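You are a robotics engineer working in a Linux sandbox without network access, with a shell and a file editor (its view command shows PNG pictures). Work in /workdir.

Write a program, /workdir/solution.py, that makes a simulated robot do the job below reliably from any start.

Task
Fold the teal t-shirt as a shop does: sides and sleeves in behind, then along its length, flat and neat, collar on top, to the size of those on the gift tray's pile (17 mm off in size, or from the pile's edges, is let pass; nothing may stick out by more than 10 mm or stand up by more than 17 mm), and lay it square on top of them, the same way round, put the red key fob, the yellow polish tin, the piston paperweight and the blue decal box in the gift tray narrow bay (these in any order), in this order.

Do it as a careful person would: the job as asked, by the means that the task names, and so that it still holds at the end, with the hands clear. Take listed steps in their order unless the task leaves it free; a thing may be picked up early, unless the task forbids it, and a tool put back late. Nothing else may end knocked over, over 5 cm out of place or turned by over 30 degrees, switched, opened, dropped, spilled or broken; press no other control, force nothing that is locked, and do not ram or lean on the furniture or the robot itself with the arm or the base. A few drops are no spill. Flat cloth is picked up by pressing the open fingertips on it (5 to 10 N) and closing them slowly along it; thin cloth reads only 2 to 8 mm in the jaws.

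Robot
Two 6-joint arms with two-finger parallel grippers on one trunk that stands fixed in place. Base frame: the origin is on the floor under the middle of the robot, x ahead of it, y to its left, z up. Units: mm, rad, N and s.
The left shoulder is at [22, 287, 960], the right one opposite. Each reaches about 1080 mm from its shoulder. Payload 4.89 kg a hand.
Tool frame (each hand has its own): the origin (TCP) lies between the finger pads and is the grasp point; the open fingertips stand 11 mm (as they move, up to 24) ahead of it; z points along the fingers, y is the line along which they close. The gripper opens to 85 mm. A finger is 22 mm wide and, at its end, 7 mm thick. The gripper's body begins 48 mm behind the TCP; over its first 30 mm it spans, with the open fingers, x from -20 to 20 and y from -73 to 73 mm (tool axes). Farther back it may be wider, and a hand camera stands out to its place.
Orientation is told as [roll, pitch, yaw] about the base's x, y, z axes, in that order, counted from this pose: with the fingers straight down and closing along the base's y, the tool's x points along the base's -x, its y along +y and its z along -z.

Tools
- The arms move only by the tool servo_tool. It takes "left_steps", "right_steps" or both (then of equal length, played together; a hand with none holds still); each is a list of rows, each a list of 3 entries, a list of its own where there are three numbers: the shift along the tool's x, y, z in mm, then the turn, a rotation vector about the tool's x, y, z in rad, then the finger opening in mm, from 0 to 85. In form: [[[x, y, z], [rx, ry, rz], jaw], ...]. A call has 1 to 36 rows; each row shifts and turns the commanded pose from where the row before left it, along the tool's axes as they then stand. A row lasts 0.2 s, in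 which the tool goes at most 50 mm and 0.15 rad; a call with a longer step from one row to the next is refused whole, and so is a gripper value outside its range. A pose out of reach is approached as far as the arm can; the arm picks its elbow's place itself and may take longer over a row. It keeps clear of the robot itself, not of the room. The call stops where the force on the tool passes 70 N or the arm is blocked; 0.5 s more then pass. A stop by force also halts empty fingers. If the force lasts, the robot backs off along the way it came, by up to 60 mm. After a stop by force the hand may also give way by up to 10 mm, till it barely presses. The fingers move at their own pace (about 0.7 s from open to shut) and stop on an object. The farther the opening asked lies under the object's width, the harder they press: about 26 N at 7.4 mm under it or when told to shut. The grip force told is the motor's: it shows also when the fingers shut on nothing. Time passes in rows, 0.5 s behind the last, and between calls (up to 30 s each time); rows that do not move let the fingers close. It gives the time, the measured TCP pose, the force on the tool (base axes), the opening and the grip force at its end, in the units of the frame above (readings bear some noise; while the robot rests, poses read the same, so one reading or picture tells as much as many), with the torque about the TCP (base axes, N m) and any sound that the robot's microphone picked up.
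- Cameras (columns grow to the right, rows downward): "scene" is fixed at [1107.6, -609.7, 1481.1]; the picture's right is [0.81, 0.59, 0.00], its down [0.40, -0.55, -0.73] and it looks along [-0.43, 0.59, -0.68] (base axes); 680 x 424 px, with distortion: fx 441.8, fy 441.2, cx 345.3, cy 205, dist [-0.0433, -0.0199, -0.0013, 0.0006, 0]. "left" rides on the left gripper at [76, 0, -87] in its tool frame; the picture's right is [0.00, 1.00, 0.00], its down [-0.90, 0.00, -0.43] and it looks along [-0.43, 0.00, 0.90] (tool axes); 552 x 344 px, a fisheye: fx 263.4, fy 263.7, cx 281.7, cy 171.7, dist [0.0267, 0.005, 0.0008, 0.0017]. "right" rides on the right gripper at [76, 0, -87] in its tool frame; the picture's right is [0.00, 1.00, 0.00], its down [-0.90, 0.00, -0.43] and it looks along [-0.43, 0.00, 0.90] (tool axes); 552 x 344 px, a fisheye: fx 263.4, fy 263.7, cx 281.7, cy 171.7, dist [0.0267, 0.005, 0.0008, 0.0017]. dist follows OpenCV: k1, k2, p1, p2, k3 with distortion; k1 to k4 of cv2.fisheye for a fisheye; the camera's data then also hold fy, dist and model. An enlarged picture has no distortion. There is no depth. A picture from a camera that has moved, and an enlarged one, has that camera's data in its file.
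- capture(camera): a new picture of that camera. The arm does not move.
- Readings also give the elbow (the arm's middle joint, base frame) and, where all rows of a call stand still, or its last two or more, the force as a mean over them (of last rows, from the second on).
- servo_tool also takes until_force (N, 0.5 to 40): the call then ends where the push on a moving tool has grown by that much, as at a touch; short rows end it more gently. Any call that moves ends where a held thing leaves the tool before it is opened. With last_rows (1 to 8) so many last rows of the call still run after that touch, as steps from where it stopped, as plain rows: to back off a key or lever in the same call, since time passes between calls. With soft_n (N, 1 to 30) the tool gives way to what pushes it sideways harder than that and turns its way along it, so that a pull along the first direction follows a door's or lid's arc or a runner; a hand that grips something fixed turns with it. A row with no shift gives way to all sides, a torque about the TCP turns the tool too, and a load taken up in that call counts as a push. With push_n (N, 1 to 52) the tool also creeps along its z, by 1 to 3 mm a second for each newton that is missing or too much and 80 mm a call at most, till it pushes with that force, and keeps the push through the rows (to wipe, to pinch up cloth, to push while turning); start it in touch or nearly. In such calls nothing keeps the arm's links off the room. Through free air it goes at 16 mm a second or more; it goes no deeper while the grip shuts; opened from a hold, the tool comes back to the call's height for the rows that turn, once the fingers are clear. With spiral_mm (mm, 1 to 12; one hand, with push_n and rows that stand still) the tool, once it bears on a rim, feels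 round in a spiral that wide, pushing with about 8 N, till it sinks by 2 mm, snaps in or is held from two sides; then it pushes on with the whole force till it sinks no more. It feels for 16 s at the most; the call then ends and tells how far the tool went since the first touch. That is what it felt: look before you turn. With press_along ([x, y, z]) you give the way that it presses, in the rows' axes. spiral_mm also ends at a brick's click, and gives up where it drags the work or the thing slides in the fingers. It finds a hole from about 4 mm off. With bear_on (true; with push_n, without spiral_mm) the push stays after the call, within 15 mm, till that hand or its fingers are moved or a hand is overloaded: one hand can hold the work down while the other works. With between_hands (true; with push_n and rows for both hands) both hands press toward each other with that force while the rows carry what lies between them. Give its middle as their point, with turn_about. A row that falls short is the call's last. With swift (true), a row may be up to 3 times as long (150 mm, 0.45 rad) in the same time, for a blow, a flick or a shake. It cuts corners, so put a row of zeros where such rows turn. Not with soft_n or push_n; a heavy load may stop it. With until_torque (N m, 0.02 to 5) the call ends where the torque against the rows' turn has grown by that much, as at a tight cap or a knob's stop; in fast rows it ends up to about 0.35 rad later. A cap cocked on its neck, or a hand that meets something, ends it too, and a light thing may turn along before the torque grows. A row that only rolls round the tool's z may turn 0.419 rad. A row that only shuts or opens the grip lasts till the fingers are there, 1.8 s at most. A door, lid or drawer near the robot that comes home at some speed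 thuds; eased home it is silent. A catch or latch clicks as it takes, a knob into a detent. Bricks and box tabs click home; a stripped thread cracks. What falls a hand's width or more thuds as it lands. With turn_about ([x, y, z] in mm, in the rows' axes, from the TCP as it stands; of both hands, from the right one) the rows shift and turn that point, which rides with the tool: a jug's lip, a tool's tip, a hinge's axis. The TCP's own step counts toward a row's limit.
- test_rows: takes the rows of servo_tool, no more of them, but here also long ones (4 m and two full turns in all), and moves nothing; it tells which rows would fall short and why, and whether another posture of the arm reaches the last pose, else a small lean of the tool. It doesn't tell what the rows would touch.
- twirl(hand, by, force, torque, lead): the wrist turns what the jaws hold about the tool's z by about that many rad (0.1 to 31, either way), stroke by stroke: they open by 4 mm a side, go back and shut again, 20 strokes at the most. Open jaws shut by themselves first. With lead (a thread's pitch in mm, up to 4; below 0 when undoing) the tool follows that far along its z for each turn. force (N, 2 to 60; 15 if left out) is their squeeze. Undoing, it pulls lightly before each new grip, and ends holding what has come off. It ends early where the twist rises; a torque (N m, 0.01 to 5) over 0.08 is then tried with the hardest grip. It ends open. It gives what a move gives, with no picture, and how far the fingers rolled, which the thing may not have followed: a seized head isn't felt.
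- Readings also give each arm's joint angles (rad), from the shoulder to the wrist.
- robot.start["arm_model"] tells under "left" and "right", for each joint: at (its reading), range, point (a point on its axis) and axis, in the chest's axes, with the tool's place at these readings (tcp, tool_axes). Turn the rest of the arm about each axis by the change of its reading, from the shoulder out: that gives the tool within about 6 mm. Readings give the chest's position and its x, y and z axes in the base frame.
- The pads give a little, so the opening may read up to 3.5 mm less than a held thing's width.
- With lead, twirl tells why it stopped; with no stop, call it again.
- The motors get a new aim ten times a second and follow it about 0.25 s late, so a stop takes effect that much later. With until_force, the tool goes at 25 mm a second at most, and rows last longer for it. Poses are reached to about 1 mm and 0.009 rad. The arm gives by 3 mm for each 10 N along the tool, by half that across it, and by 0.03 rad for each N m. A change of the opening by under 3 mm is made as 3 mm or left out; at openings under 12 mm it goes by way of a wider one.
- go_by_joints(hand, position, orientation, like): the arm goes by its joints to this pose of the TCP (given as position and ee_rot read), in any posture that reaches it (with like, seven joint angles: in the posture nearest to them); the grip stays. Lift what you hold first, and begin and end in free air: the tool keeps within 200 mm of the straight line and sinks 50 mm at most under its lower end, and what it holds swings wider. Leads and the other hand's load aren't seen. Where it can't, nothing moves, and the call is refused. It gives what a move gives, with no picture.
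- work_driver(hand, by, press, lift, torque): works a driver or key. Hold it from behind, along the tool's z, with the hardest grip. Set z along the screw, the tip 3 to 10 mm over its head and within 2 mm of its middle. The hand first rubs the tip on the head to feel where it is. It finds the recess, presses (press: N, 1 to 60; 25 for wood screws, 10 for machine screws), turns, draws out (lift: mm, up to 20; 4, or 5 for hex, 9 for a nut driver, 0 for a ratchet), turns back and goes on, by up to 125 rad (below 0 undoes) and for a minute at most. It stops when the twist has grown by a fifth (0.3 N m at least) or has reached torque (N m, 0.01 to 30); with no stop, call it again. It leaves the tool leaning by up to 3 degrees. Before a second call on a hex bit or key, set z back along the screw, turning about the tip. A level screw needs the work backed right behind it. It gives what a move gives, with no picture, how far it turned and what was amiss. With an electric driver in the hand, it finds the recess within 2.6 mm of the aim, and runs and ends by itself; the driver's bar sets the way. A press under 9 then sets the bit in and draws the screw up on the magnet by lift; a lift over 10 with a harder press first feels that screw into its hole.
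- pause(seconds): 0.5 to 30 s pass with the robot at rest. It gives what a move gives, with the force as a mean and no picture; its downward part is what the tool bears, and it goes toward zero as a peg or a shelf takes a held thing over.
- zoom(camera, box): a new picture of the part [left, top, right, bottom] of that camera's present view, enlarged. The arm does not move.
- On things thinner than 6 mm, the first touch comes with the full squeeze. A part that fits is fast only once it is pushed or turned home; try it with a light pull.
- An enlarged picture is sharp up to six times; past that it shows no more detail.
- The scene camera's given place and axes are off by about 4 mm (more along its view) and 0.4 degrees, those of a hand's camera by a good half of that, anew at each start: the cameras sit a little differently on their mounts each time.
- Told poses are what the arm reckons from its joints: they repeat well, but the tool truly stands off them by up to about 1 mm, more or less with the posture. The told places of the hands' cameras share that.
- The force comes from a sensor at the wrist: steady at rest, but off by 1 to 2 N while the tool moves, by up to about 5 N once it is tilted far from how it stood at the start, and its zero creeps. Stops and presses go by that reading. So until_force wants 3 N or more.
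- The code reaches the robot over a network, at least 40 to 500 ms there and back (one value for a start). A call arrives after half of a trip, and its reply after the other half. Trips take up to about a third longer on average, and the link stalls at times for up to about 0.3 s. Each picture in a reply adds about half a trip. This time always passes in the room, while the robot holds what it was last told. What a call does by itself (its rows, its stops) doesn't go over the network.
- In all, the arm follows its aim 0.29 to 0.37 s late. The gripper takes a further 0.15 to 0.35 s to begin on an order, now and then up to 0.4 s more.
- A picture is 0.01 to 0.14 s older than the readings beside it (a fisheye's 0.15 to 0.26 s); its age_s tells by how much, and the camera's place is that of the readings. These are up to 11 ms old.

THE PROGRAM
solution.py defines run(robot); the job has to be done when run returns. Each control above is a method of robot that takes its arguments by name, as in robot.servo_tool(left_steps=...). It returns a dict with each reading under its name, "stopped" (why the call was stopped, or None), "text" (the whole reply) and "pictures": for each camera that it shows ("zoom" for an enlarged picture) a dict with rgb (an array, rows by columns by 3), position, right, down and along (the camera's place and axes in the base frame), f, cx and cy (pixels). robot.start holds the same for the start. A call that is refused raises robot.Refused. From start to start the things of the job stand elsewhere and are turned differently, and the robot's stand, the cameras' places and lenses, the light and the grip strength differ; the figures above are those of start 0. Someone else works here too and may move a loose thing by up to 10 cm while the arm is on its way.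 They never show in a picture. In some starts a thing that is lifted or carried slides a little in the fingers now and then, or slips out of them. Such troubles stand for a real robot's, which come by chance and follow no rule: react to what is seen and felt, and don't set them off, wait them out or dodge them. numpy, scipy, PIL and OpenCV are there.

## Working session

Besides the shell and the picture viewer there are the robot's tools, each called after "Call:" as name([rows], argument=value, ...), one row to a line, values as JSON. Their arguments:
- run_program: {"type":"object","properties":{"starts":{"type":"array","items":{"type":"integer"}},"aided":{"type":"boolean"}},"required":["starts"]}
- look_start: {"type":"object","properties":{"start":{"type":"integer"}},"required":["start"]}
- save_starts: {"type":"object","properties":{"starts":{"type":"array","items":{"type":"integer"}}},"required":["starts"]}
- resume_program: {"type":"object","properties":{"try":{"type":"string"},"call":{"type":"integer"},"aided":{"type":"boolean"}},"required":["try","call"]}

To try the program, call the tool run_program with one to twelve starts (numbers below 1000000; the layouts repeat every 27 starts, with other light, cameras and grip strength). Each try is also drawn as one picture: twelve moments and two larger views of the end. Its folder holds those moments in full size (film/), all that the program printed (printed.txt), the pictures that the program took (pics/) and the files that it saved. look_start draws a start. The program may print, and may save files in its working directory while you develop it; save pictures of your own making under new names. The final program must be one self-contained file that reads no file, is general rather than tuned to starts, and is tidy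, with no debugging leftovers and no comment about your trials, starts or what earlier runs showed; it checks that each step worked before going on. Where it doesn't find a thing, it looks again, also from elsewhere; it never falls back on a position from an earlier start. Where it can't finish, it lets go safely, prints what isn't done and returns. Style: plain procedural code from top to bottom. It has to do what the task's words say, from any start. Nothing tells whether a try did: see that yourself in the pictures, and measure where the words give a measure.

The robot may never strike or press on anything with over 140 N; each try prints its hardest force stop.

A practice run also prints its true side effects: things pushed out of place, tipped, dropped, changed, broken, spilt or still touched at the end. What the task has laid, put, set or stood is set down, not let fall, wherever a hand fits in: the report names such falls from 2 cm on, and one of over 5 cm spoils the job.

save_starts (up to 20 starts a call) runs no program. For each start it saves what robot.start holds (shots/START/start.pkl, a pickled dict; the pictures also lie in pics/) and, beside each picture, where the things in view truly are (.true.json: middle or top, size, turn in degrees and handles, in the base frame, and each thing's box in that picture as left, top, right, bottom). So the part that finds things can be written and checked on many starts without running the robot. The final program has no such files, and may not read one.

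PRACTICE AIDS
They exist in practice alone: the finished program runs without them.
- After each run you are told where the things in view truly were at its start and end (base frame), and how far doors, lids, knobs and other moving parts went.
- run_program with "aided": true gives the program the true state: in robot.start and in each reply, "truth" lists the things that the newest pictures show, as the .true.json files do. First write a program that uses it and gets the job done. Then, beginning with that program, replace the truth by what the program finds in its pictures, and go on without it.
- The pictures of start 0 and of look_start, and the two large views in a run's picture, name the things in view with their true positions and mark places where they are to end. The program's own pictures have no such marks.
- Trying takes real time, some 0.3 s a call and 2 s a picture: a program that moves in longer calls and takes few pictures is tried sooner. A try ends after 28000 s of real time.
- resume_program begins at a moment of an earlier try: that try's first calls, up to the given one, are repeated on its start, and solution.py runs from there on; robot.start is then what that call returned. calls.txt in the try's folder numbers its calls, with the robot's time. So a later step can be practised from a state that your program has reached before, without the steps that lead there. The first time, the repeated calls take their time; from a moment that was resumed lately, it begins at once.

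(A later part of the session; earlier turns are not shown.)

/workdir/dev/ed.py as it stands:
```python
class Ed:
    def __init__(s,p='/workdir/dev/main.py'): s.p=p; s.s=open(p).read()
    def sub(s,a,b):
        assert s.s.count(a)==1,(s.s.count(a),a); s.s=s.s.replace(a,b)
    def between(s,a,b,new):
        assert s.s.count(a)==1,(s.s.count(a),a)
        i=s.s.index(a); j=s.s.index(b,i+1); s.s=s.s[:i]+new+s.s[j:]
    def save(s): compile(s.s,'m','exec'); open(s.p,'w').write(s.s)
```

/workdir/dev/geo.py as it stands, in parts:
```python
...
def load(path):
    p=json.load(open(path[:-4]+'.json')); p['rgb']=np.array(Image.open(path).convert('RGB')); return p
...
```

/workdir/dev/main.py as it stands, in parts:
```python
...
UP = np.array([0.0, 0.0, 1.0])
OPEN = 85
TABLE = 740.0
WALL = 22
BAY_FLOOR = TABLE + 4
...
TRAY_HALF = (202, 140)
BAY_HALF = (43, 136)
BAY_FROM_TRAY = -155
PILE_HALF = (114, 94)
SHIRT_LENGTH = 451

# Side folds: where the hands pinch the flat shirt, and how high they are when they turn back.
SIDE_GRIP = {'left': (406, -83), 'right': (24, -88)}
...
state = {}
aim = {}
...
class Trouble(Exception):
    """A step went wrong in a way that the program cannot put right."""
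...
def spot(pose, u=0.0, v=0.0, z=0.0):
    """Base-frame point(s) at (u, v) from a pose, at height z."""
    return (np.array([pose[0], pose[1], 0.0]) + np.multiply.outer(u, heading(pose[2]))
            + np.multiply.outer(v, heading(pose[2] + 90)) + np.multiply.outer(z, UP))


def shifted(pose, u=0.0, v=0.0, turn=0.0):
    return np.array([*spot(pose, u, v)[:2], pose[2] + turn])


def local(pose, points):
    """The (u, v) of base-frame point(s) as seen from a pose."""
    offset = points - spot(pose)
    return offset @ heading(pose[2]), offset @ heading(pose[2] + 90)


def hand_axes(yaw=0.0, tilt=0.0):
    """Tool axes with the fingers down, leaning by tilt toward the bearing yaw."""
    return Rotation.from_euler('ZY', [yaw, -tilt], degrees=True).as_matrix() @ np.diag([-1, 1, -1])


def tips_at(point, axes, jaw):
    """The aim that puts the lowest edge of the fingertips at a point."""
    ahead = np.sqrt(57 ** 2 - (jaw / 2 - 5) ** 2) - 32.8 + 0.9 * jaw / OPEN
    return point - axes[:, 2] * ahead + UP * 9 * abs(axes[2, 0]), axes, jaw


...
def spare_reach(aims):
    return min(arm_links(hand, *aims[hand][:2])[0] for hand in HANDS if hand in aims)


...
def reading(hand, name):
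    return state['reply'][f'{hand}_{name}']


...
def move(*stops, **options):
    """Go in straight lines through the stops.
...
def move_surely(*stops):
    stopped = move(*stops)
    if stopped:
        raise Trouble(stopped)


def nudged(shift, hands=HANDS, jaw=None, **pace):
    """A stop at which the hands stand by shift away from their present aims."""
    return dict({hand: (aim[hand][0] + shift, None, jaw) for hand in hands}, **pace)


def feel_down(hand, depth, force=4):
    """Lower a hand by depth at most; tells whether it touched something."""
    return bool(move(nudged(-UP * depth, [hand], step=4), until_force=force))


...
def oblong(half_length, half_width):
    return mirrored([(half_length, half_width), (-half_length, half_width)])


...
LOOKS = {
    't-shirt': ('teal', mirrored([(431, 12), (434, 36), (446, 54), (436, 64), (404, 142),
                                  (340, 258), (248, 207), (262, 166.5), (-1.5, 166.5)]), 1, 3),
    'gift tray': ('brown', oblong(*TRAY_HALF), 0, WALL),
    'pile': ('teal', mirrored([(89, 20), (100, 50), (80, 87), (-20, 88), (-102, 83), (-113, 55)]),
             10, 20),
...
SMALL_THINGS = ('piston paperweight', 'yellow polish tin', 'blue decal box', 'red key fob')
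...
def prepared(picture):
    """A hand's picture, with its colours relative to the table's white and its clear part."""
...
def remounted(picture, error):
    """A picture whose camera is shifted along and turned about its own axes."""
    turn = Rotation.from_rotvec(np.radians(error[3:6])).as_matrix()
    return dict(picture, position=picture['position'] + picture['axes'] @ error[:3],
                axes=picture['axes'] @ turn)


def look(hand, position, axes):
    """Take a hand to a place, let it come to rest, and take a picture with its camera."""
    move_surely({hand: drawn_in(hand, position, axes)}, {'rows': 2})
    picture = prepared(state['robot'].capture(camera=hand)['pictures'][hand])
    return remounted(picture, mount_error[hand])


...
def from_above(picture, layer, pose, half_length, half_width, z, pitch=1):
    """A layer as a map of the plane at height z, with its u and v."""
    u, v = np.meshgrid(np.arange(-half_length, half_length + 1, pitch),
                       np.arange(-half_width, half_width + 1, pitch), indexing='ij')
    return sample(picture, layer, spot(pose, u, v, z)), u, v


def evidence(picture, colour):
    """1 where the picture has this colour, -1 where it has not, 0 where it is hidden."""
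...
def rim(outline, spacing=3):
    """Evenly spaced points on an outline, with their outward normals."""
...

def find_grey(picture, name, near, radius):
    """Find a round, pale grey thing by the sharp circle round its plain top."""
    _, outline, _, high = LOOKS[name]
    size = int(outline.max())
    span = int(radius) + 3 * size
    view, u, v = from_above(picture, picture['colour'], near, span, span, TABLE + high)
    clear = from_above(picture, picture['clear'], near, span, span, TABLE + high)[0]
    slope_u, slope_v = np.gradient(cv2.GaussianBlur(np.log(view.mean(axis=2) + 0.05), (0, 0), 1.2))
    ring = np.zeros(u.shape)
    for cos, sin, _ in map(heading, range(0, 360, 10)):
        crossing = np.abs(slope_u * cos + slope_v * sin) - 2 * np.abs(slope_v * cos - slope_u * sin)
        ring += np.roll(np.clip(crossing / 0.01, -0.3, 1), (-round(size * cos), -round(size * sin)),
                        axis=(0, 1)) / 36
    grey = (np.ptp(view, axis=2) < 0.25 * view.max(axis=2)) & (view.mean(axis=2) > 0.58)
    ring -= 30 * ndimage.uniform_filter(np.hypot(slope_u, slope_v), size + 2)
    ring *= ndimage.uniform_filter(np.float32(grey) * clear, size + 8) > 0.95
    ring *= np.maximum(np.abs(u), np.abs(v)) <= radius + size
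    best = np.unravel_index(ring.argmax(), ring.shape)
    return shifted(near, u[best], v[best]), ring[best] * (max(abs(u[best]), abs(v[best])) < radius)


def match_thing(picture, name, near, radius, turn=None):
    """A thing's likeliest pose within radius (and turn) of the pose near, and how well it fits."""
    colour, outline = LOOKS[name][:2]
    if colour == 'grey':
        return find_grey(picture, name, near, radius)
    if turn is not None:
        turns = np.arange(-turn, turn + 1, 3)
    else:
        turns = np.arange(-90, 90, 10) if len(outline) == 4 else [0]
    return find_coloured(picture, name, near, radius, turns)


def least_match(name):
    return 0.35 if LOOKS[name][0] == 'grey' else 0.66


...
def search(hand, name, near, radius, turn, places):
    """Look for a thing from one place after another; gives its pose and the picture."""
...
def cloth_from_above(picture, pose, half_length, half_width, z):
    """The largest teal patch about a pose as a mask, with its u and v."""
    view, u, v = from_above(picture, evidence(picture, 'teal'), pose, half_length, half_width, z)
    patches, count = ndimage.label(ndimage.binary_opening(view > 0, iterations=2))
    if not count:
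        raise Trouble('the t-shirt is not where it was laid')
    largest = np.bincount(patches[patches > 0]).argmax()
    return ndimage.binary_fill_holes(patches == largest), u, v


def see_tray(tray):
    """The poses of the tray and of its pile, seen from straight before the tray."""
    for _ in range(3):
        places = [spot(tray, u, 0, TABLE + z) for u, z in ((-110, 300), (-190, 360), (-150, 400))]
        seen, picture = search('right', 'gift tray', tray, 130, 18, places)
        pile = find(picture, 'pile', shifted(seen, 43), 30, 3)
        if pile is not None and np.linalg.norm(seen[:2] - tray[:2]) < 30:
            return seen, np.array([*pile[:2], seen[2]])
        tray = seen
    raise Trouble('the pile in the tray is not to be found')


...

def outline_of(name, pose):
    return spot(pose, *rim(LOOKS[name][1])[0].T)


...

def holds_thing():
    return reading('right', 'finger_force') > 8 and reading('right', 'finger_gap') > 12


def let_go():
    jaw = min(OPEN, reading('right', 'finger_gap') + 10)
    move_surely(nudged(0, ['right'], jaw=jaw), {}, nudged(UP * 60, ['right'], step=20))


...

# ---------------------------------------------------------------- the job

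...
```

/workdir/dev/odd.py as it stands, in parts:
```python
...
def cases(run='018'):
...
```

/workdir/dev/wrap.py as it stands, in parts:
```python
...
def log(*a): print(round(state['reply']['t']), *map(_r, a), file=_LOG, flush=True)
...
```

View /workdir/dev/o.png

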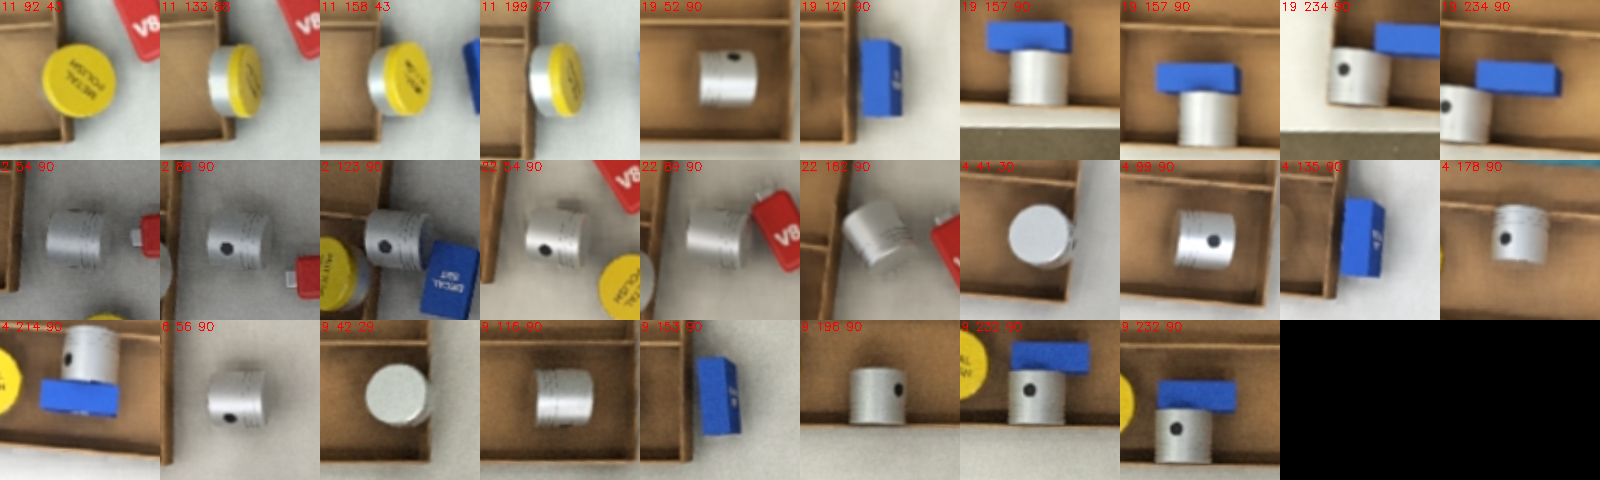

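```bash
cd /workdir/dev; python3 - <<'EOF'
from ed import Ed
e=Ed()
e.between("def outline_of(name, pose):","def holds_thing():",'''def edge_of(pose, outline):
    return spot(pose, *rim(outline)[0].T)


def bay_of(tray):
    return shifted(tray, BAY_FROM_TRAY)


def in_bay(thing, tray):
    u, v = local(bay_of(tray), thing['edge'])
    return np.abs(u).max() < BAY_HALF[0] + 2 and np.abs(v).max() < BAY_HALF[1] + 2


def see_thing(picture, name, near, tray):
    """A small thing's pose, outline and height, and how far the sight of it is to be trusted."""
    _, outline, _, high = LOOKS[name]
    pose, match = match_thing(picture, name, near, 240)
    flat = match > least_match(name)
    if not flat:
        pose, outline = find_tumbled(picture, name, near, 240, tray)
        if pose is None:
            return None
    return {'pose': pose, 'outline': outline, 'edge': edge_of(pose, outline), 'flat': flat,
            'high': high if flat else TUMBLED_HEIGHT,
            'trust': (match if flat else 0) - np.linalg.norm(pose[:2] - near[:2]) / 1000}


def survey(tray):
    """The pose of the tray, and the small things, each from the view that shows it best."""
    places = [spot(tray, u, 0, TABLE + z) for u, z in ((-130, 290), (-190, 360), (-150, 400))]
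    tray, picture = search('right', 'gift tray', tray, 130, 18, places)
    things = {}
    for view in (None, (-110, -270), (-20, -290), (-150, -170), (-110, -450), (-110, 230)):
        if view:
            picture = look('right', spot(tray, *view, TABLE + 270), hand_axes())
        for name in SMALL_THINGS:
            thing = see_thing(picture, name, np.array([*aim['right'][0][:2], 0]), tray)
            if thing and (name not in things or thing['trust'] > things[name]['trust']):
                things[name] = thing
        if view and sum(thing['flat'] for thing in things.values()) == len(SMALL_THINGS):
            break
    return tray, things


def free_slot(size, tall, others, tray):
    """The leftmost pose in the bay with room for a thing and for the fingers beside it."""
    lengthwise = size[0] > 2 * BAY_HALF[0] - 28
    taken = [(BAY_HALF[1] + 6 * tall, np.inf), (-np.inf, -BAY_HALF[1])]
    for other in others:
        u, v = local(bay_of(tray), other['edge'])
        if np.abs(u).min() < BAY_HALF[0]:
            spare = 5 * (other['high'] > WALL)
            taken.append((v.min() - spare, v.max() + spare))
    places = np.arange(BAY_HALF[1], -BAY_HALF[1], -1)
    gaps = np.min([np.maximum(low - places, places - high) for low, high in taken], axis=0)
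    gaps = np.minimum(gaps - size[0 if lengthwise else 1] / 2, 17)
    return shifted(bay_of(tray), 0, places[gaps.argmax()], 90 * lengthwise)


def plan_grip(thing, others, tray):
    """The best way to take a thing to the bay; the fingers close across the grip's bearing."""
    walls = np.vstack([edge_of(tray, oblong(*TRAY_HALF)), edge_of(bay_of(tray), oblong(*BAY_HALF))])
    under = walls[[cv2.pointPolygonTest(np.float32(thing['edge'][:, :2]), point, True) > 1
                   for point in walls[:, :2].tolist()]]
    obstacles = np.vstack([walls, *(other['edge'] for other in others)])
    plans = []
    for turn in range(-180, 181, 90 if len(thing['outline']) == 4 else 15):
        grip = shifted(thing['pose'], turn=turn)
        size = np.ptp(local(grip, thing['edge']), axis=1)
        u, v = local(grip, obstacles)
        room = min(np.min(np.abs(v[np.abs(u) < 14]), initial=100) - size[1] / 2 - 8, 12)
        if len(under):
            room = 12 - np.ptp(local(grip, under)[0])
        slot = free_slot(size, thing['high'] > WALL, others, tray)
        if slot[2] - tray[2] > 45 and grip[2] < tray[2]:
            slot[2] -= 180
        for tilt in (0, 12, -12, 24, -24):
            spare = min(spare_reach({'right': (spot(at, z=TABLE + 70), hand_axes(at[2], tilt))})
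                        for at in (grip, slot))
            if spare > 15 and abs(grip[2]) < 140:
                plans.append({'grip': grip, 'slot': slot, 'tilt': tilt, 'width': size[1], 'room': room,
                              'worth': room - abs(tilt) / 4 - abs(grip[2]) / 60 - size[1] / 4})
    if not plans:
        raise Trouble('a thing lies out of reach')
    plan = max(plans, key=lambda plan: plan['worth'])
    plan['flat'] = thing['flat'] and not len(under)
    plan['tips'] = WALL + 2 if len(under) else max(5, thing['high'] - 20) if thing['flat'] else 9
    return plan


''')
e.between("def let_go():","# ---------------------------------------------------------------- the job",'''def let_go(jaw):
    move(nudged(0, ['right'], jaw=min(OPEN, jaw), rows=2))
    move_surely(nudged(UP * 60, ['right'], step=20))


def pick_up(down, axes, plan):
    """Grip a thing where it lies; tells whether the fingers hold it."""
    jaw = min(OPEN, plan['width'] + 2 * np.clip(plan['room'] - 1, 5, 11) + 14 * (not plan['flat']))
    clear = TUMBLED_HEIGHT - plan['tips']
    move_surely({'right': (down + UP * (clear + 40), axes, jaw)}, {'right': (down + UP * clear,)})
    if feel_down('right', clear, 6):
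        move_surely(nudged(UP * 5, ['right']))
    move(nudged(0, ['right'], jaw=11))
    if not holds_thing():
        let_go(jaw)
    return holds_thing()


def carry_and_lower(way, floor):
    """Carry the held thing along a way, and lower it; tells how far above floor the hand stops."""
    move(*way, {})
    if holds_thing():
        feel_down('right', aim['right'][0][2] - floor + 15)
    return aim['right'][0][2] - floor


def stow(thing, others, tray):
    """Take a thing low and round the pile to the bay; it is put back if it lands on something."""
    plan = plan_grip(thing, others, tray)
    grip, slot = plan['grip'], plan['slot']
    axes, turned = hand_axes(grip[2], plan['tilt']), hand_axes(slot[2], plan['tilt'])
    down = tips_at(spot(grip, z=TABLE + plan['tips']), axes, plan['width'])[0]
    if not pick_up(down, axes, plan):
        return
    width = reading('right', 'finger_gap')
    u, v = local(tray, down)
    passed = [other['high'] + 4 * in_bay(other, tray) for other in others
              if local(tray, other['edge'])[1].min() < max(v, local(tray, spot(slot))[1])]
    z = aim['right'][0][2] + max([WALL, *passed]) + (13 if plan['flat'] else 25)
    way = [tips_at(spot(grip), axes, width)[0] * (1, 1, 0) + UP * z,
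           spot(tray, BAY_FROM_TRAY, v, z),
           tips_at(spot(slot), turned, width)[0] * (1, 1, 0) + UP * z]
    way = [{'right': (way[0], axes), 'step': 18}] + [{'right': (place, turned), 'step': 36}
                                                     for place in way[1 + (u < BAY_FROM_TRAY):]]
    too_high = carry_and_lower(way, down[2] + BAY_FLOOR - TABLE) > 10
    if too_high and plan['flat'] and holds_thing():
        carry_and_lower(way[::-1], down[2])
    let_go(width + 10)


def do_small_things(tray):
    """Stow the things, the tallest first, and look at all of them afresh after each."""
    tries = dict.fromkeys(SMALL_THINGS, 0)
    while True:
        tray, things = survey(tray)
        state['to do'] = [name for name in SMALL_THINGS
                          if name not in things or not in_bay(things[name], tray)]
        if not state['to do']:
            return
        name = min(state['to do'], key=lambda name: tries[name] // 4)
        if tries[name] >= 8:
            raise Trouble('not to be found, or not to be got into the bay')
        tries[name] += 1 if name in things else 2
        if name in things:
            stow(things.pop(name), list(things.values()), tray)


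''')
e.sub("def match_thing(",'''def largest_patch(mask):
    patches, count = ndimage.label(ndimage.binary_opening(mask, iterations=2))
    return ndimage.binary_fill_holes(patches == np.bincount(patches[patches > 0]).argmax()) if count else patches > 0


def find_tumbled(picture, name, near, radius, tray):
    """The pose and outline of the box round a thing that does not lie flat, or two Nones.

    Grey metal shows by its colour within the tray, and by its rough look on the smooth table.
    """
    colour = LOOKS[name][0]
    layer = pale_grey(picture) if colour == 'grey' else evidence(picture, colour)
    patch, u, v = from_above(picture, layer, near, radius, radius, TABLE + WALL + 4)
    if colour == 'grey':
        slopes = shading(picture, near, radius, TABLE + WALL + 4)
        rough = np.minimum(np.hypot(*slopes) / 0.025, 1) * (ndimage.minimum_filter(patch, 5) > 0.5)
        along, across = local(tray, spot(near, u, v))
        in_tray = (np.abs(along) < TRAY_HALF[0] - 3) & (np.abs(across) < TRAY_HALF[1] - 3)
        patch = np.where(in_tray, patch, ndimage.uniform_filter(rough, 13))
    patch = largest_patch(patch > 0.5)
    if not 450 < patch.sum() < 3500:
        return None, None
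    middle, sides, angle = cv2.minAreaRect(np.float32([u[patch], v[patch]]).T.copy())
    return shifted(near, *middle, angle), oblong(sides[0] / 2, sides[1] / 2)


def match_thing(''')
e.between("def find_grey(","def largest_patch",'''def pale_grey(picture):
    colour = picture['colour']
    grey = (np.ptp(colour, axis=2) < 0.25 * colour.max(axis=2)) & (colour.mean(axis=2) > 0.55)
    return grey * picture['clear']


def shading(picture, near, span, z):
    """How the brightness changes per mm along u and along v, on the plane at height z."""
    view = from_above(picture, picture['colour'].mean(axis=2), near, span, span, z)[0]
    return np.gradient(cv2.GaussianBlur(np.log(view + 0.05), (0, 0), 1.2))


def find_grey(picture, name, near, radius):
    """Find a round, pale grey thing by the sharp circle round its plain top."""
    _, outline, _, high = LOOKS[name]
    size = int(outline.max())
    span = int(radius) + 3 * size
    grey, u, v = from_above(picture, pale_grey(picture), near, span, span, TABLE + high)
    slope_u, slope_v = shading(picture, near, span, TABLE + high)
    ring = -30 * ndimage.uniform_filter(np.hypot(slope_u, slope_v), size + 2)
    for cos, sin, _ in map(heading, range(0, 360, 10)):
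        crossing = np.abs(slope_u * cos + slope_v * sin) - 2 * np.abs(slope_v * cos - slope_u * sin)
        ring += np.roll(np.clip(crossing / 0.01, -0.3, 1), (-round(size * cos), -round(size * sin)),
                        axis=(0, 1)) / 36
    ring *= ndimage.uniform_filter(grey, size + 8) > 0.95
    ring *= np.maximum(np.abs(u), np.abs(v)) <= radius + size
    best = np.unravel_index(ring.argmax(), ring.shape)
    return shifted(near, u[best], v[best]), ring[best] * (max(abs(u[best]), abs(v[best])) < radius)


''')
e.between("    patches, count = ndimage.label(ndimage.binary_opening(view > 0","def see_tray",'''    cloth = largest_patch(view > 0)
    if not cloth.any():
        raise Trouble('the t-shirt is not where it was laid')
    return cloth, u, v


''')
e.sub("SHIRT_LENGTH = 451\n","SHIRT_LENGTH = 451\nTUMBLED_HEIGHT = 50\n")
e.save()
EOF
cat > to2.py <<'EOF'
from odd import *
import main
for d,t,pics,mount,tray,T in cases():
    if int(t)>260: continue
    things={}
    for f in pics:
        p=remounted(prepared(load(f)),mount); near=np.array([p['position'][0]+76,p['position'][1],0])
        for n in SMALL_THINGS:
            if 15>T[n[:3]][3] and n[0]!='p': continue
            th=see_thing(p,n,near,np.array(tray))
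            if th and (n not in things or th['trust']>things[n]['trust']): things[n]=th
    out=[]
    for n in SMALL_THINGS:
        c=T[n[:3]]; th=things.get(n)
        if c[3]<15 and (n[0]!='p' or th and th['flat'] and np.linalg.norm(th['pose'][:2]-c[:2])<5): continue
        out.append('%s t%d '%(n[0],c[3])+('NONE' if not th else '%s e%d %s'%('F%.2f'%th['trust'] if th['flat'] else 'T',np.linalg.norm(th['pose'][:2]-c[:2]),np.int32(np.ptp(th['outline'],axis=0)))))
    if out: print(d[9:],t,*out,sep='  ')
EOF
python3 to2.py
```

```text
11  92  y t43 F0.87 e2 [53 53]
11  133  y t88 NONE
11  158  y t43 F0.88 e1 [53 53]  b t180 F0.95 e0 [56 34]
11  199  y t87 T e2 [18 48]  b t180 F0.96 e1 [56 34]
13  47  p t0 T e228 [ 15 262]
13  168  r t27 F0.88 e1 [60 34]
19  52  p t90 T e245 [209  13]
19  85  p t90 T e246 [218  13]  y t180 NONE
19  121  p t90 T e243 [ 13 183]  y t180 NONE  b t90 F0.72 e5 [56 34]
19  157  p t90 T e5 [42 52]  y t180 NONE  b t90 T e1 [21 60]
19  194  p t90 T e155 [ 14 301]  y t180 NONE  b t90 T e1 [22 59]  r t22 F0.88 e2 [60 34]
19  234  p t90 T e128 [ 14 290]  y t180 NONE  b t90 T e1 [62 24]  r t24 F0.89 e3 [60 34]
2  54  p t90 T e199 [323   7]
2  88  p t90 T e191 [  8 212]  y t26 F0.88 e8 [53 53]
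2  123  p t90 T e155 [79 37]  y t23 F0.91 e2 [53 53]
2  159  p t90 T e65 [157  45]
2  188  p t90 T e157 [77 37]
2  217  p t90 T e156 [77 34]
2  246  p t90 T e156 [76 35]
22  54  p t90 T e17 [72 61]
22  89  p t90 T e335 [229  84]  y t29 F0.88 e3 [53 53]
22  125  p t90 T e345 [ 14 193]
22  162  p t90 T e332 [ 15 192]
22  199  p t90 T e332 [ 16 193]  r t27 F0.91 e4 [60 34]
22  228  p t90 T e17 [113  43]  r t26 F0.91 e5 [60 34]
4  41  p t30 F0.85 e4 [42 42]
4  62  p t30 F0.86 e5 [42 42]
4  99  p t90 T e323 [81 39]
4  135  p t90 T e4 [42 39]  b t90 F0.76 e4 [56 34]
4  178  p t90 T e3 [38 43]  b t90 F0.70 e5 [56 34]
4  214  p t90 T e4 [37 40]  b t90 T e1 [57 24]
4  252  p t90 T e4 [37 41]  b t90 T e1 [57 23]  r t22 F0.86 e1 [60 34]
6  56  p t90 T e14 [52 68]
6  92  p t90 T e557 [285   9]  y t30 F0.87 e4 [53 53]
6  129  p t90 T e5 [61 61]
9  42  p t29 F0.80 e9 [42 42]
9  63  p t27 F0.80 e7 [42 42]
9  80  p t27 F0.82 e7 [42 42]
9  116  p t90 T e108 [ 19 263]
9  153  p t90 T e122 [ 53 261]  b t90 F0.65 e7 [56 34]
9  196  p t90 T e165 [185  15]  b t90 F0.66 e4 [56 34]
9  232  p t90 T e213 [ 18 260]  b t90 T e3 [58 23]
```

```bash
cd /workdir/dev; ls -la; wc -l main.py; sed -n 1,330p main.py
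```

```text
total 13972
drwxr-xr-x 2 agent agent    4096 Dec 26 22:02 .
drwxr-xr-x 7 agent agent    4096 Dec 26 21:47 ..
-rw-r--r-- 1 agent agent  631153 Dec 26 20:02 a.png
-rw-r--r-- 1 agent agent    1161 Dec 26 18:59 arm.py
-rw-r--r-- 1 agent agent    1832 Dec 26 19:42 chain.py
-rw-r--r-- 1 agent agent     855 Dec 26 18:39 e1.py
-rw-r--r-- 1 agent agent    8961 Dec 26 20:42 e10.py
-rw-r--r-- 1 agent agent    1731 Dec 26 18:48 e2.py
-rw-r--r-- 1 agent agent    2735 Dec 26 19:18 e3.py
-rw-r--r-- 1 agent agent     579 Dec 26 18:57 e4.py
-rw-r--r-- 1 agent agent    1919 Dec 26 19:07 e5.py
-rw-r--r-- 1 agent agent    6156 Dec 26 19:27 e6.py
-rw-r--r-- 1 agent agent    8243 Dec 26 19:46 e7.py
-rw-r--r-- 1 agent agent    7995 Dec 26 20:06 e8.py
-rw-r--r-- 1 agent agent    8772 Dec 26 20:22 e9.py
-rw-r--r-- 1 agent agent     383 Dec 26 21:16 ed.py
-rw-r--r-- 1 agent agent    1243 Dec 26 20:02 fin.py
-rw-r--r-- 1 agent agent    1436 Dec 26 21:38 fin2.py
-rw-r--r-- 1 agent agent    1692 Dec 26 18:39 geo.py
-rw-r--r-- 1 agent agent    1051 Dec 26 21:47 inj.py
-rw-r--r-- 1 agent agent     532 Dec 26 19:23 lay.py
-rw-r--r-- 1 agent agent    8823 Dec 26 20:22 lib.py
-rw-r--r-- 1 agent agent       0 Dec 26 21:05 log.txt
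-rw-r--r-- 1 agent agent   43812 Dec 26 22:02 main.py
-rw-r--r-- 1 agent agent   40922 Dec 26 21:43 main_017.py
-rwxr-xr-x 1 agent agent     100 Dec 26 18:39 mk.sh
-rwxr-xr-x 1 agent agent     124 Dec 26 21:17 mk2.sh
-rw-r--r-- 1 agent agent    2116 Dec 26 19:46 mock.py
-rw-r--r-- 1 agent agent    3835 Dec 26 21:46 mock2.py
-rw-r--r-- 1 agent agent     747 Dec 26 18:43 mont.py
-rw-r--r-- 1 agent agent    1036 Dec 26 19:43 nth.py
-rw-r--r-- 1 agent agent  900633 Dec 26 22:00 o.png
-rw-r--r-- 1 agent agent 1735023 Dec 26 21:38 o2.png
-rw-r--r-- 1 agent agent    1571 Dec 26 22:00 odd.py
-rw-r--r-- 1 agent agent     582 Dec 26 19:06 ov.py
-rw-r--r-- 1 agent agent     953 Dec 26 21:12 ovi.py
-rw-r--r-- 1 agent agent     831 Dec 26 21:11 ovs.py
-rw-r--r-- 1 agent agent    1415 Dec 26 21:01 rep.py
-rw-r--r-- 1 agent agent     832 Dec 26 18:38 sheet.py
-rw-r--r-- 1 agent agent 3734414 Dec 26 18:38 sheet0.png
-rw-r--r-- 1 agent agent 3445329 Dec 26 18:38 sheet1.png
-rw-r--r-- 1 agent agent 3492436 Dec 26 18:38 sheet2.png
-rw-r--r-- 1 agent agent    1047 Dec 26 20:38 side.py
-rw-r--r-- 1 agent agent     669 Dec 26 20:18 size.py
-rw-r--r-- 1 agent agent     857 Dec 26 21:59 sm.py
-rw-r--r-- 1 agent agent     813 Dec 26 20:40 st.py
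-rw-r--r-- 1 agent agent    1053 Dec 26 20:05 strip.py
-rw-r--r-- 1 agent agent     383 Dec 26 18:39 t1.py
-rw-r--r-- 1 agent agent     612 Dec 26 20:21 t10.py
-rw-r--r-- 1 agent agent    1177 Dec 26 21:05 t11.py
-rw-r--r-- 1 agent agent    1281 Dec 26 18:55 t2.py
-rw-r--r-- 1 agent agent     963 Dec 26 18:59 t3.py
-rw-r--r-- 1 agent agent     794 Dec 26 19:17 t4.py
-rw-r--r-- 1 agent agent     883 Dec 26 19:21 t5.py
-rw-r--r-- 1 agent agent    1222 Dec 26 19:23 t6.py
-rw-r--r-- 1 agent agent    1682 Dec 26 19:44 t7.py
-rw-r--r-- 1 agent agent     803 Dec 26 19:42 t8.py
-rw-r--r-- 1 agent agent     762 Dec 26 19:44 t9.py
-rw-r--r-- 1 agent agent     644 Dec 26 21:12 tc.py
-rw-r--r-- 1 agent agent    1981 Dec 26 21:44 tg.py
-rw-r--r-- 1 agent agent     797 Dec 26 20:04 tips.py
-rw-r--r-- 1 agent agent    1431 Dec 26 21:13 to.py
-rw-r--r-- 1 agent agent     878 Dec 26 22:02 to2.py
-rw-r--r-- 1 agent agent    1331 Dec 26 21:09 tp.py
-rw-r--r-- 1 agent agent    3931 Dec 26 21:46 wrap.py
950 main.py
"""Fold the t-shirt onto the gift tray's pile, then put four small things in the narrow bay.

Lengths are in mm and angles in degrees.  A pose on the table is (x, y, bearing); (u, v) are the
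distances along that bearing and to its left.  A hand's aim is (position, axes, jaw).
"""
from itertools import product, zip_longest

import cv2
import numpy as np
from scipy import ndimage, optimize
from scipy.spatial.transform import Rotation

HANDS = ('left', 'right')
SIDE = {'left': 1, 'right': -1}
UP = np.array([0.0, 0.0, 1.0])
OPEN = 85

TABLE = 740.0
WALL = 22
BAY_FLOOR = TABLE + 4
PILE_TOP = TABLE + 25
TRAY_HALF = (202, 140)
BAY_HALF = (43, 136)
BAY_FROM_TRAY = -155
PILE_HALF = (114, 94)
SHIRT_LENGTH = 451
TUMBLED_HEIGHT = 50

# Side folds: where the hands pinch the flat shirt, and how high they are when they turn back.
SIDE_GRIP = {'left': (406, -83), 'right': (24, -88)}
SIDE_TILT = {'left': 38, 'right': 42}
SIDE_TURN = {'left': 192, 'right': 176}
SIDE_JAW = 40

# Cross fold: the crease lies this far below the collar, and is pinched this far from its middle.
CREASE = 224
CREASE_GRIP = 50
CREASE_JAW = 76
HANGING = CREASE + 3 - CREASE_JAW / 2
LAY_FROM, LAY_TO = 116, -90

state = {}
aim = {}
mount_error = {}


class Trouble(Exception):
    """A step went wrong in a way that the program cannot put right."""


# ---------------------------------------------------------------- geometry

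def heading(angle):
    return np.array([np.cos(np.radians(angle)), np.sin(np.radians(angle)), 0.0])


def spot(pose, u=0.0, v=0.0, z=0.0):
    """Base-frame point(s) at (u, v) from a pose, at height z."""
    return (np.array([pose[0], pose[1], 0.0]) + np.multiply.outer(u, heading(pose[2]))
            + np.multiply.outer(v, heading(pose[2] + 90)) + np.multiply.outer(z, UP))


def shifted(pose, u=0.0, v=0.0, turn=0.0):
    return np.array([*spot(pose, u, v)[:2], pose[2] + turn])


def local(pose, points):
    """The (u, v) of base-frame point(s) as seen from a pose."""
    offset = points - spot(pose)
    return offset @ heading(pose[2]), offset @ heading(pose[2] + 90)


def hand_axes(yaw=0.0, tilt=0.0):
    """Tool axes with the fingers down, leaning by tilt toward the bearing yaw."""
    return Rotation.from_euler('ZY', [yaw, -tilt], degrees=True).as_matrix() @ np.diag([-1, 1, -1])


def tips_at(point, axes, jaw):
    """The aim that puts the lowest edge of the fingertips at a point."""
    ahead = np.sqrt(57 ** 2 - (jaw / 2 - 5) ** 2) - 32.8 + 0.9 * jaw / OPEN
    return point - axes[:, 2] * ahead + UP * 9 * abs(axes[2, 0]), axes, jaw


def arm_links(hand, position, axes):
    """The arm's spare reach at a tool pose, and its links as (end, end, radius)."""
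    across, along = axes[:, 0], axes[:, 2]
    shoulder = np.array([60.0, 420.0 * SIDE[hand], 960.0])
    wrist = position - 242 * along
    span = wrist - shoulder
    bearing = np.degrees(np.arctan2(span[1], span[0])
                         + SIDE[hand] * np.arcsin(134 / np.hypot(span[0], span[1])))
    out, inward = heading(bearing), heading(bearing - 90 * SIDE[hand])
    offset = np.cross(along, heading(bearing + 90))
    offset /= np.linalg.norm(offset)
    far, high = (span - 100 * offset) @ out, (span - 100 * offset)[2]
    length = min(np.hypot(far, high), 816.9)
    rise = np.arctan2(high, far) + np.arccos((425 ** 2 + length ** 2 - 392 ** 2) / (850 * length))
    elbow = shoulder + 425 * (np.cos(rise) * out + np.sin(rise) * UP)
    fore = shoulder + far * out + high * UP
    return 817 - np.hypot(far, high), [
        (shoulder + 138 * inward, elbow + 138 * inward, 50),
        (elbow + 27 * inward, elbow + 147 * inward, 55),
        (elbow + 7 * inward, fore + 7 * inward, 38),
        (fore - 13 * inward, fore + 127 * inward, 40),
        (wrist - 110 * offset, wrist + 10 * offset, 40),
        (wrist - 20 * along, position - 95 * along, 42),
        (position - 95 * along, position + 15 * along, 22),
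        (position - 120 * along, position + 80 * across - 90 * along, 24),
        (position - 110 * along, position - 50 * across - 105 * along, 28)]


def spare_reach(aims):
    return min(arm_links(hand, *aims[hand][:2])[0] for hand in HANDS if hand in aims)


def drawn_in(hand, position, axes):
    """The aim of an open hand at a position, or as much nearer as the arm needs."""
    position = np.array(position, float)
    while arm_links(hand, position, axes)[0] < 22:
        position[0] -= 5
    return position, axes, OPEN


def arm_gap(aims):
    """The least distance between the two arms."""
    left, right = (arm_links(hand, *aims[hand][:2])[1] for hand in HANDS)
    gaps = []
    for (a, b, radius), (c, d, other) in product(left, right):
        points = np.linspace(a, b, 24) - c
        share = np.clip(points @ (d - c) / ((d - c) @ (d - c)), 0, 1)
        gaps.append(np.linalg.norm(points - np.outer(share, d - c), axis=1).min() - radius - other)
    return min(gaps)


# ---------------------------------------------------------------- moving

def reading(hand, name):
    return state['reply'][f'{hand}_{name}']


def aim_where_it_is(hand, jaw):
    axes = Rotation.from_euler('xyz', reading(hand, 'ee_rot')).as_matrix() @ hand_axes()
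    aim[hand] = (np.array(reading(hand, 'position'), float), axes, jaw)


def move(*stops, **options):
    """Go in straight lines through the stops.

    A stop holds an aim for each hand that moves (None keeps a part of it), and may ask for a
    longest step or a least number of rows.  Returns why the robot stopped early, or None.
    """
    hands = [hand for hand in HANDS if any(hand in stop for stop in stops)]
    path = {hand: [aim[hand]] for hand in hands}
    for stop in stops:
        legs, rows = {}, stop.get('rows', 1)
        for hand in hands:
            start = path[hand][-1]
            end = [a if b is None else b for a, b in zip_longest(start, stop.get(hand, ()))]
            shift = end[0] - start[0]
            turn = Rotation.from_matrix(start[1].T @ end[1]).as_rotvec()
            legs[hand] = start, shift, turn, end[2]
            rows = max(rows, int(np.ceil(np.linalg.norm(shift) / stop.get('step', 48))),
                       int(np.ceil(np.linalg.norm(turn) / 0.14)))
        for hand, (start, shift, turn, jaw) in legs.items():
            for share in np.arange(1, rows + 1) / rows:
                axes = start[1] @ Rotation.from_rotvec(turn * share).as_matrix()
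                path[hand].append((start[0] + shift * share, axes, jaw))
    for first in range(0, len(path[hands[0]]) - 1, 36):
        part = {hand: path[hand][first:first + 37] for hand in hands}
        steps = {f'{hand}_steps': [[(a[1].T @ (b[0] - a[0])).tolist(),
                                    Rotation.from_matrix(a[1].T @ b[1]).as_rotvec().tolist(),
                                    float(b[2])] for a, b in zip(part[hand], part[hand][1:])]
                 for hand in hands}
        state['reply'] = state['robot'].servo_tool(**steps, **options)
        aim.update({hand: part[hand][-1] for hand in hands})
        stopped = state['reply']['stopped']
        miss = max(np.linalg.norm(reading(hand, 'position') - aim[hand][0]) for hand in hands)
        if stopped or miss > 13:
            for hand in hands:
                aim_where_it_is(hand, aim[hand][2])
            return stopped or 'a hand fell short of its aim'
    return None


def move_surely(*stops):
    stopped = move(*stops)
    if stopped:
        raise Trouble(stopped)


def nudged(shift, hands=HANDS, jaw=None, **pace):
    """A stop at which the hands stand by shift away from their present aims."""
    return dict({hand: (aim[hand][0] + shift, None, jaw) for hand in hands}, **pace)


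def feel_down(hand, depth, force=4):
    """Lower a hand by depth at most; tells whether it touched something."""
    return bool(move(nudged(-UP * depth, [hand], step=4), until_force=force))


# ---------------------------------------------------------------- seeing

def mirrored(half):
    return np.array(half + [(u, -v) for u, v in half[::-1]], float)


def oblong(half_length, half_width):
    return mirrored([(half_length, half_width), (-half_length, half_width)])


def disc(radius):
    return np.array([radius * heading(angle)[:2] for angle in range(0, 360, 15)])


# For each thing: its colour, its outline (anticlockwise) and the heights of its sides.
LOOKS = {
    't-shirt': ('teal', mirrored([(431, 12), (434, 36), (446, 54), (436, 64), (404, 142),
                                  (340, 258), (248, 207), (262, 166.5), (-1.5, 166.5)]), 1, 3),
    'gift tray': ('brown', oblong(*TRAY_HALF), 0, WALL),
    'pile': ('teal', mirrored([(89, 20), (100, 50), (80, 87), (-20, 88), (-102, 83), (-113, 55)]),
             10, 20),
    'piston paperweight': ('grey', disc(21), 0, 39),
    'yellow polish tin': ('yellow', disc(26.5), 14, 22),
    'blue decal box': ('blue', oblong(28, 17), 0, 20),
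    'red key fob': ('red', oblong(30, 17), 2, 15),
}
SMALL_THINGS = ('piston paperweight', 'yellow polish tin', 'blue decal box', 'red key fob')

# What an open finger hides in its hand's picture, in pixels from the picture's centre.
FINGER_IN_PICTURE = np.array([(118, 26), (78, 26), (76, 72), (104, 122), (100, 138), (0, 138),
                              (0, 200), (290, 200), (222, 92), (190, 78), (156, 82)])


def prepared(picture):
    """A hand's picture, with its colours relative to the table's white and its clear part."""
    rgb = cv2.GaussianBlur(np.asarray(picture['rgb'], np.float32), (0, 0), 0.7)
    centre = np.array([picture['cx'], picture['cy']])
    clear = np.zeros(rgb.shape[:2], np.uint8)
    cv2.circle(clear, tuple(int(c) for c in centre), int(1.05 * picture['f']), 1, -1)
    for side in (1, -1):
        cv2.fillPoly(clear, [np.int32(centre + FINGER_IN_PICTURE * (side, 1))], 0)
    pale = np.where(clear, rgb.min(axis=2), 0)
    low, high = np.percentile(pale[clear > 0], (82, 97))
    white = np.median(rgb[(pale >= low) & (pale <= high)], axis=0)
    axes = np.column_stack([picture['right'], picture['down'], picture['along']])
    return dict(picture, colour=rgb / white, clear=np.float32(clear), axes=axes)


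def remounted(picture, error):
    """A picture whose camera is shifted along and turned about its own axes."""
    turn = Rotation.from_rotvec(np.radians(error[3:6])).as_matrix()
    return dict(picture, position=picture['position'] + picture['axes'] @ error[:3],
                axes=picture['axes'] @ turn)


def look(hand, position, axes):
    """Take a hand to a place, let it come to rest, and take a picture with its camera."""
    move_surely({hand: drawn_in(hand, position, axes)}, {'rows': 2})
    picture = prepared(state['robot'].capture(camera=hand)['pictures'][hand])
    return remounted(picture, mount_error[hand])


def sample(picture, layer, points):
    """A layer of a fisheye picture at a grid of base-frame points; 0 outside of it."""
    x, y, z = np.moveaxis((points - picture['position']) @ picture['axes'], -1, 0)
    off_axis = np.hypot(x, y) + 1e-9
    angle = np.arctan2(off_axis, z)
    scale = angle * np.polyval([*picture['dist'][3::-1], 1], angle ** 2) / off_axis
    return cv2.remap(layer, np.float32(picture['f'] * x * scale + picture['cx']),
                     np.float32(picture['fy'] * y * scale + picture['cy']), cv2.INTER_LINEAR)


def from_above(picture, layer, pose, half_length, half_width, z, pitch=1):
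    """A layer as a map of the plane at height z, with its u and v."""
    u, v = np.meshgrid(np.arange(-half_length, half_length + 1, pitch),
                       np.arange(-half_width, half_width + 1, pitch), indexing='ij')
    return sample(picture, layer, spot(pose, u, v, z)), u, v


def evidence(picture, colour):
    """1 where the picture has this colour, -1 where it has not, 0 where it is hidden."""
    r, g, b = cv2.split(picture['colour'])
    top = picture['colour'].max(axis=2) + 0.03
    score = {'teal': np.minimum(np.minimum(g, b) - r - 0.22 * top, g - 0.62 * b),
             'brown': np.minimum(r - b - 0.24 * top, r - g - 0.06 * top),
             'red': r - np.maximum(g, b) - 0.48 * top,
             'yellow': np.minimum(r, g) - b - 0.46 * top,
             'blue': b - np.maximum(r, g) - 0.3 * top}[colour]
    return np.clip(score / (0.08 * top), -1, 1) * picture['clear']


def rim(outline, spacing=3):
    """Evenly spaced points on an outline, with their outward normals."""
    points, normals = [], []
    for a, b in zip(outline, np.roll(outline, -1, axis=0)):
        length = np.linalg.norm(b - a)
        count = int(np.ceil(length / spacing))
        points += [a + (b - a) * (i + 0.5) / count for i in range(count)]
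        normals += [np.array([b[1] - a[1], a[0] - b[0]]) / length] * count
    return np.array(points), np.array(normals)


def trace_rim(picture, name, pose):
    """Where a coloured thing's rim is seen close to its outline at a pose.

    Gives the points of the outline that have such a rim, their normals, the base-frame points
    seen, and the share of the visible outline that they make up.
    """
    colour, outline, low, high = LOOKS[name]
    band = 12 if np.abs(outline).max() > 60 else 6
    points, normals = rim(outline, band / 2)
    edge, out = spot(pose, *points.T), spot((0, 0, pose[2]), *normals.T)
    facing = ((picture['position'] - edge) * out).sum(axis=1) > 0
    edge[:, 2] = TABLE + np.where(facing, low, high)
    across = edge + np.multiply.outer(np.linspace(-band, band, 25)[1::2], out)
    values = sample(picture, evidence(picture, colour), across)
    visible = sample(picture, picture['clear'], across).min(axis=0) > 0.9
    fits = visible & (values[0] > 0) & (values[-1] < 0)
    seen = edge + out * band * values.mean(axis=0)[:, None]
    return points[fits], normals[fits], seen[fits], fits.sum() / max(visible.sum(), 0.7 * len(fits))


def outside_by(pose, points, normals, seen):
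    return ((np.column_stack(local(pose, seen)) - points) * normals).sum(axis=1)


def find_coloured(picture, name, near, radius, turns):
    """Match a thing's outline to its colour: over the whole area first, then to its rim."""
    colour, outline, low, high = LOOKS[name]
    size = np.linalg.norm(outline, axis=1).max()
```

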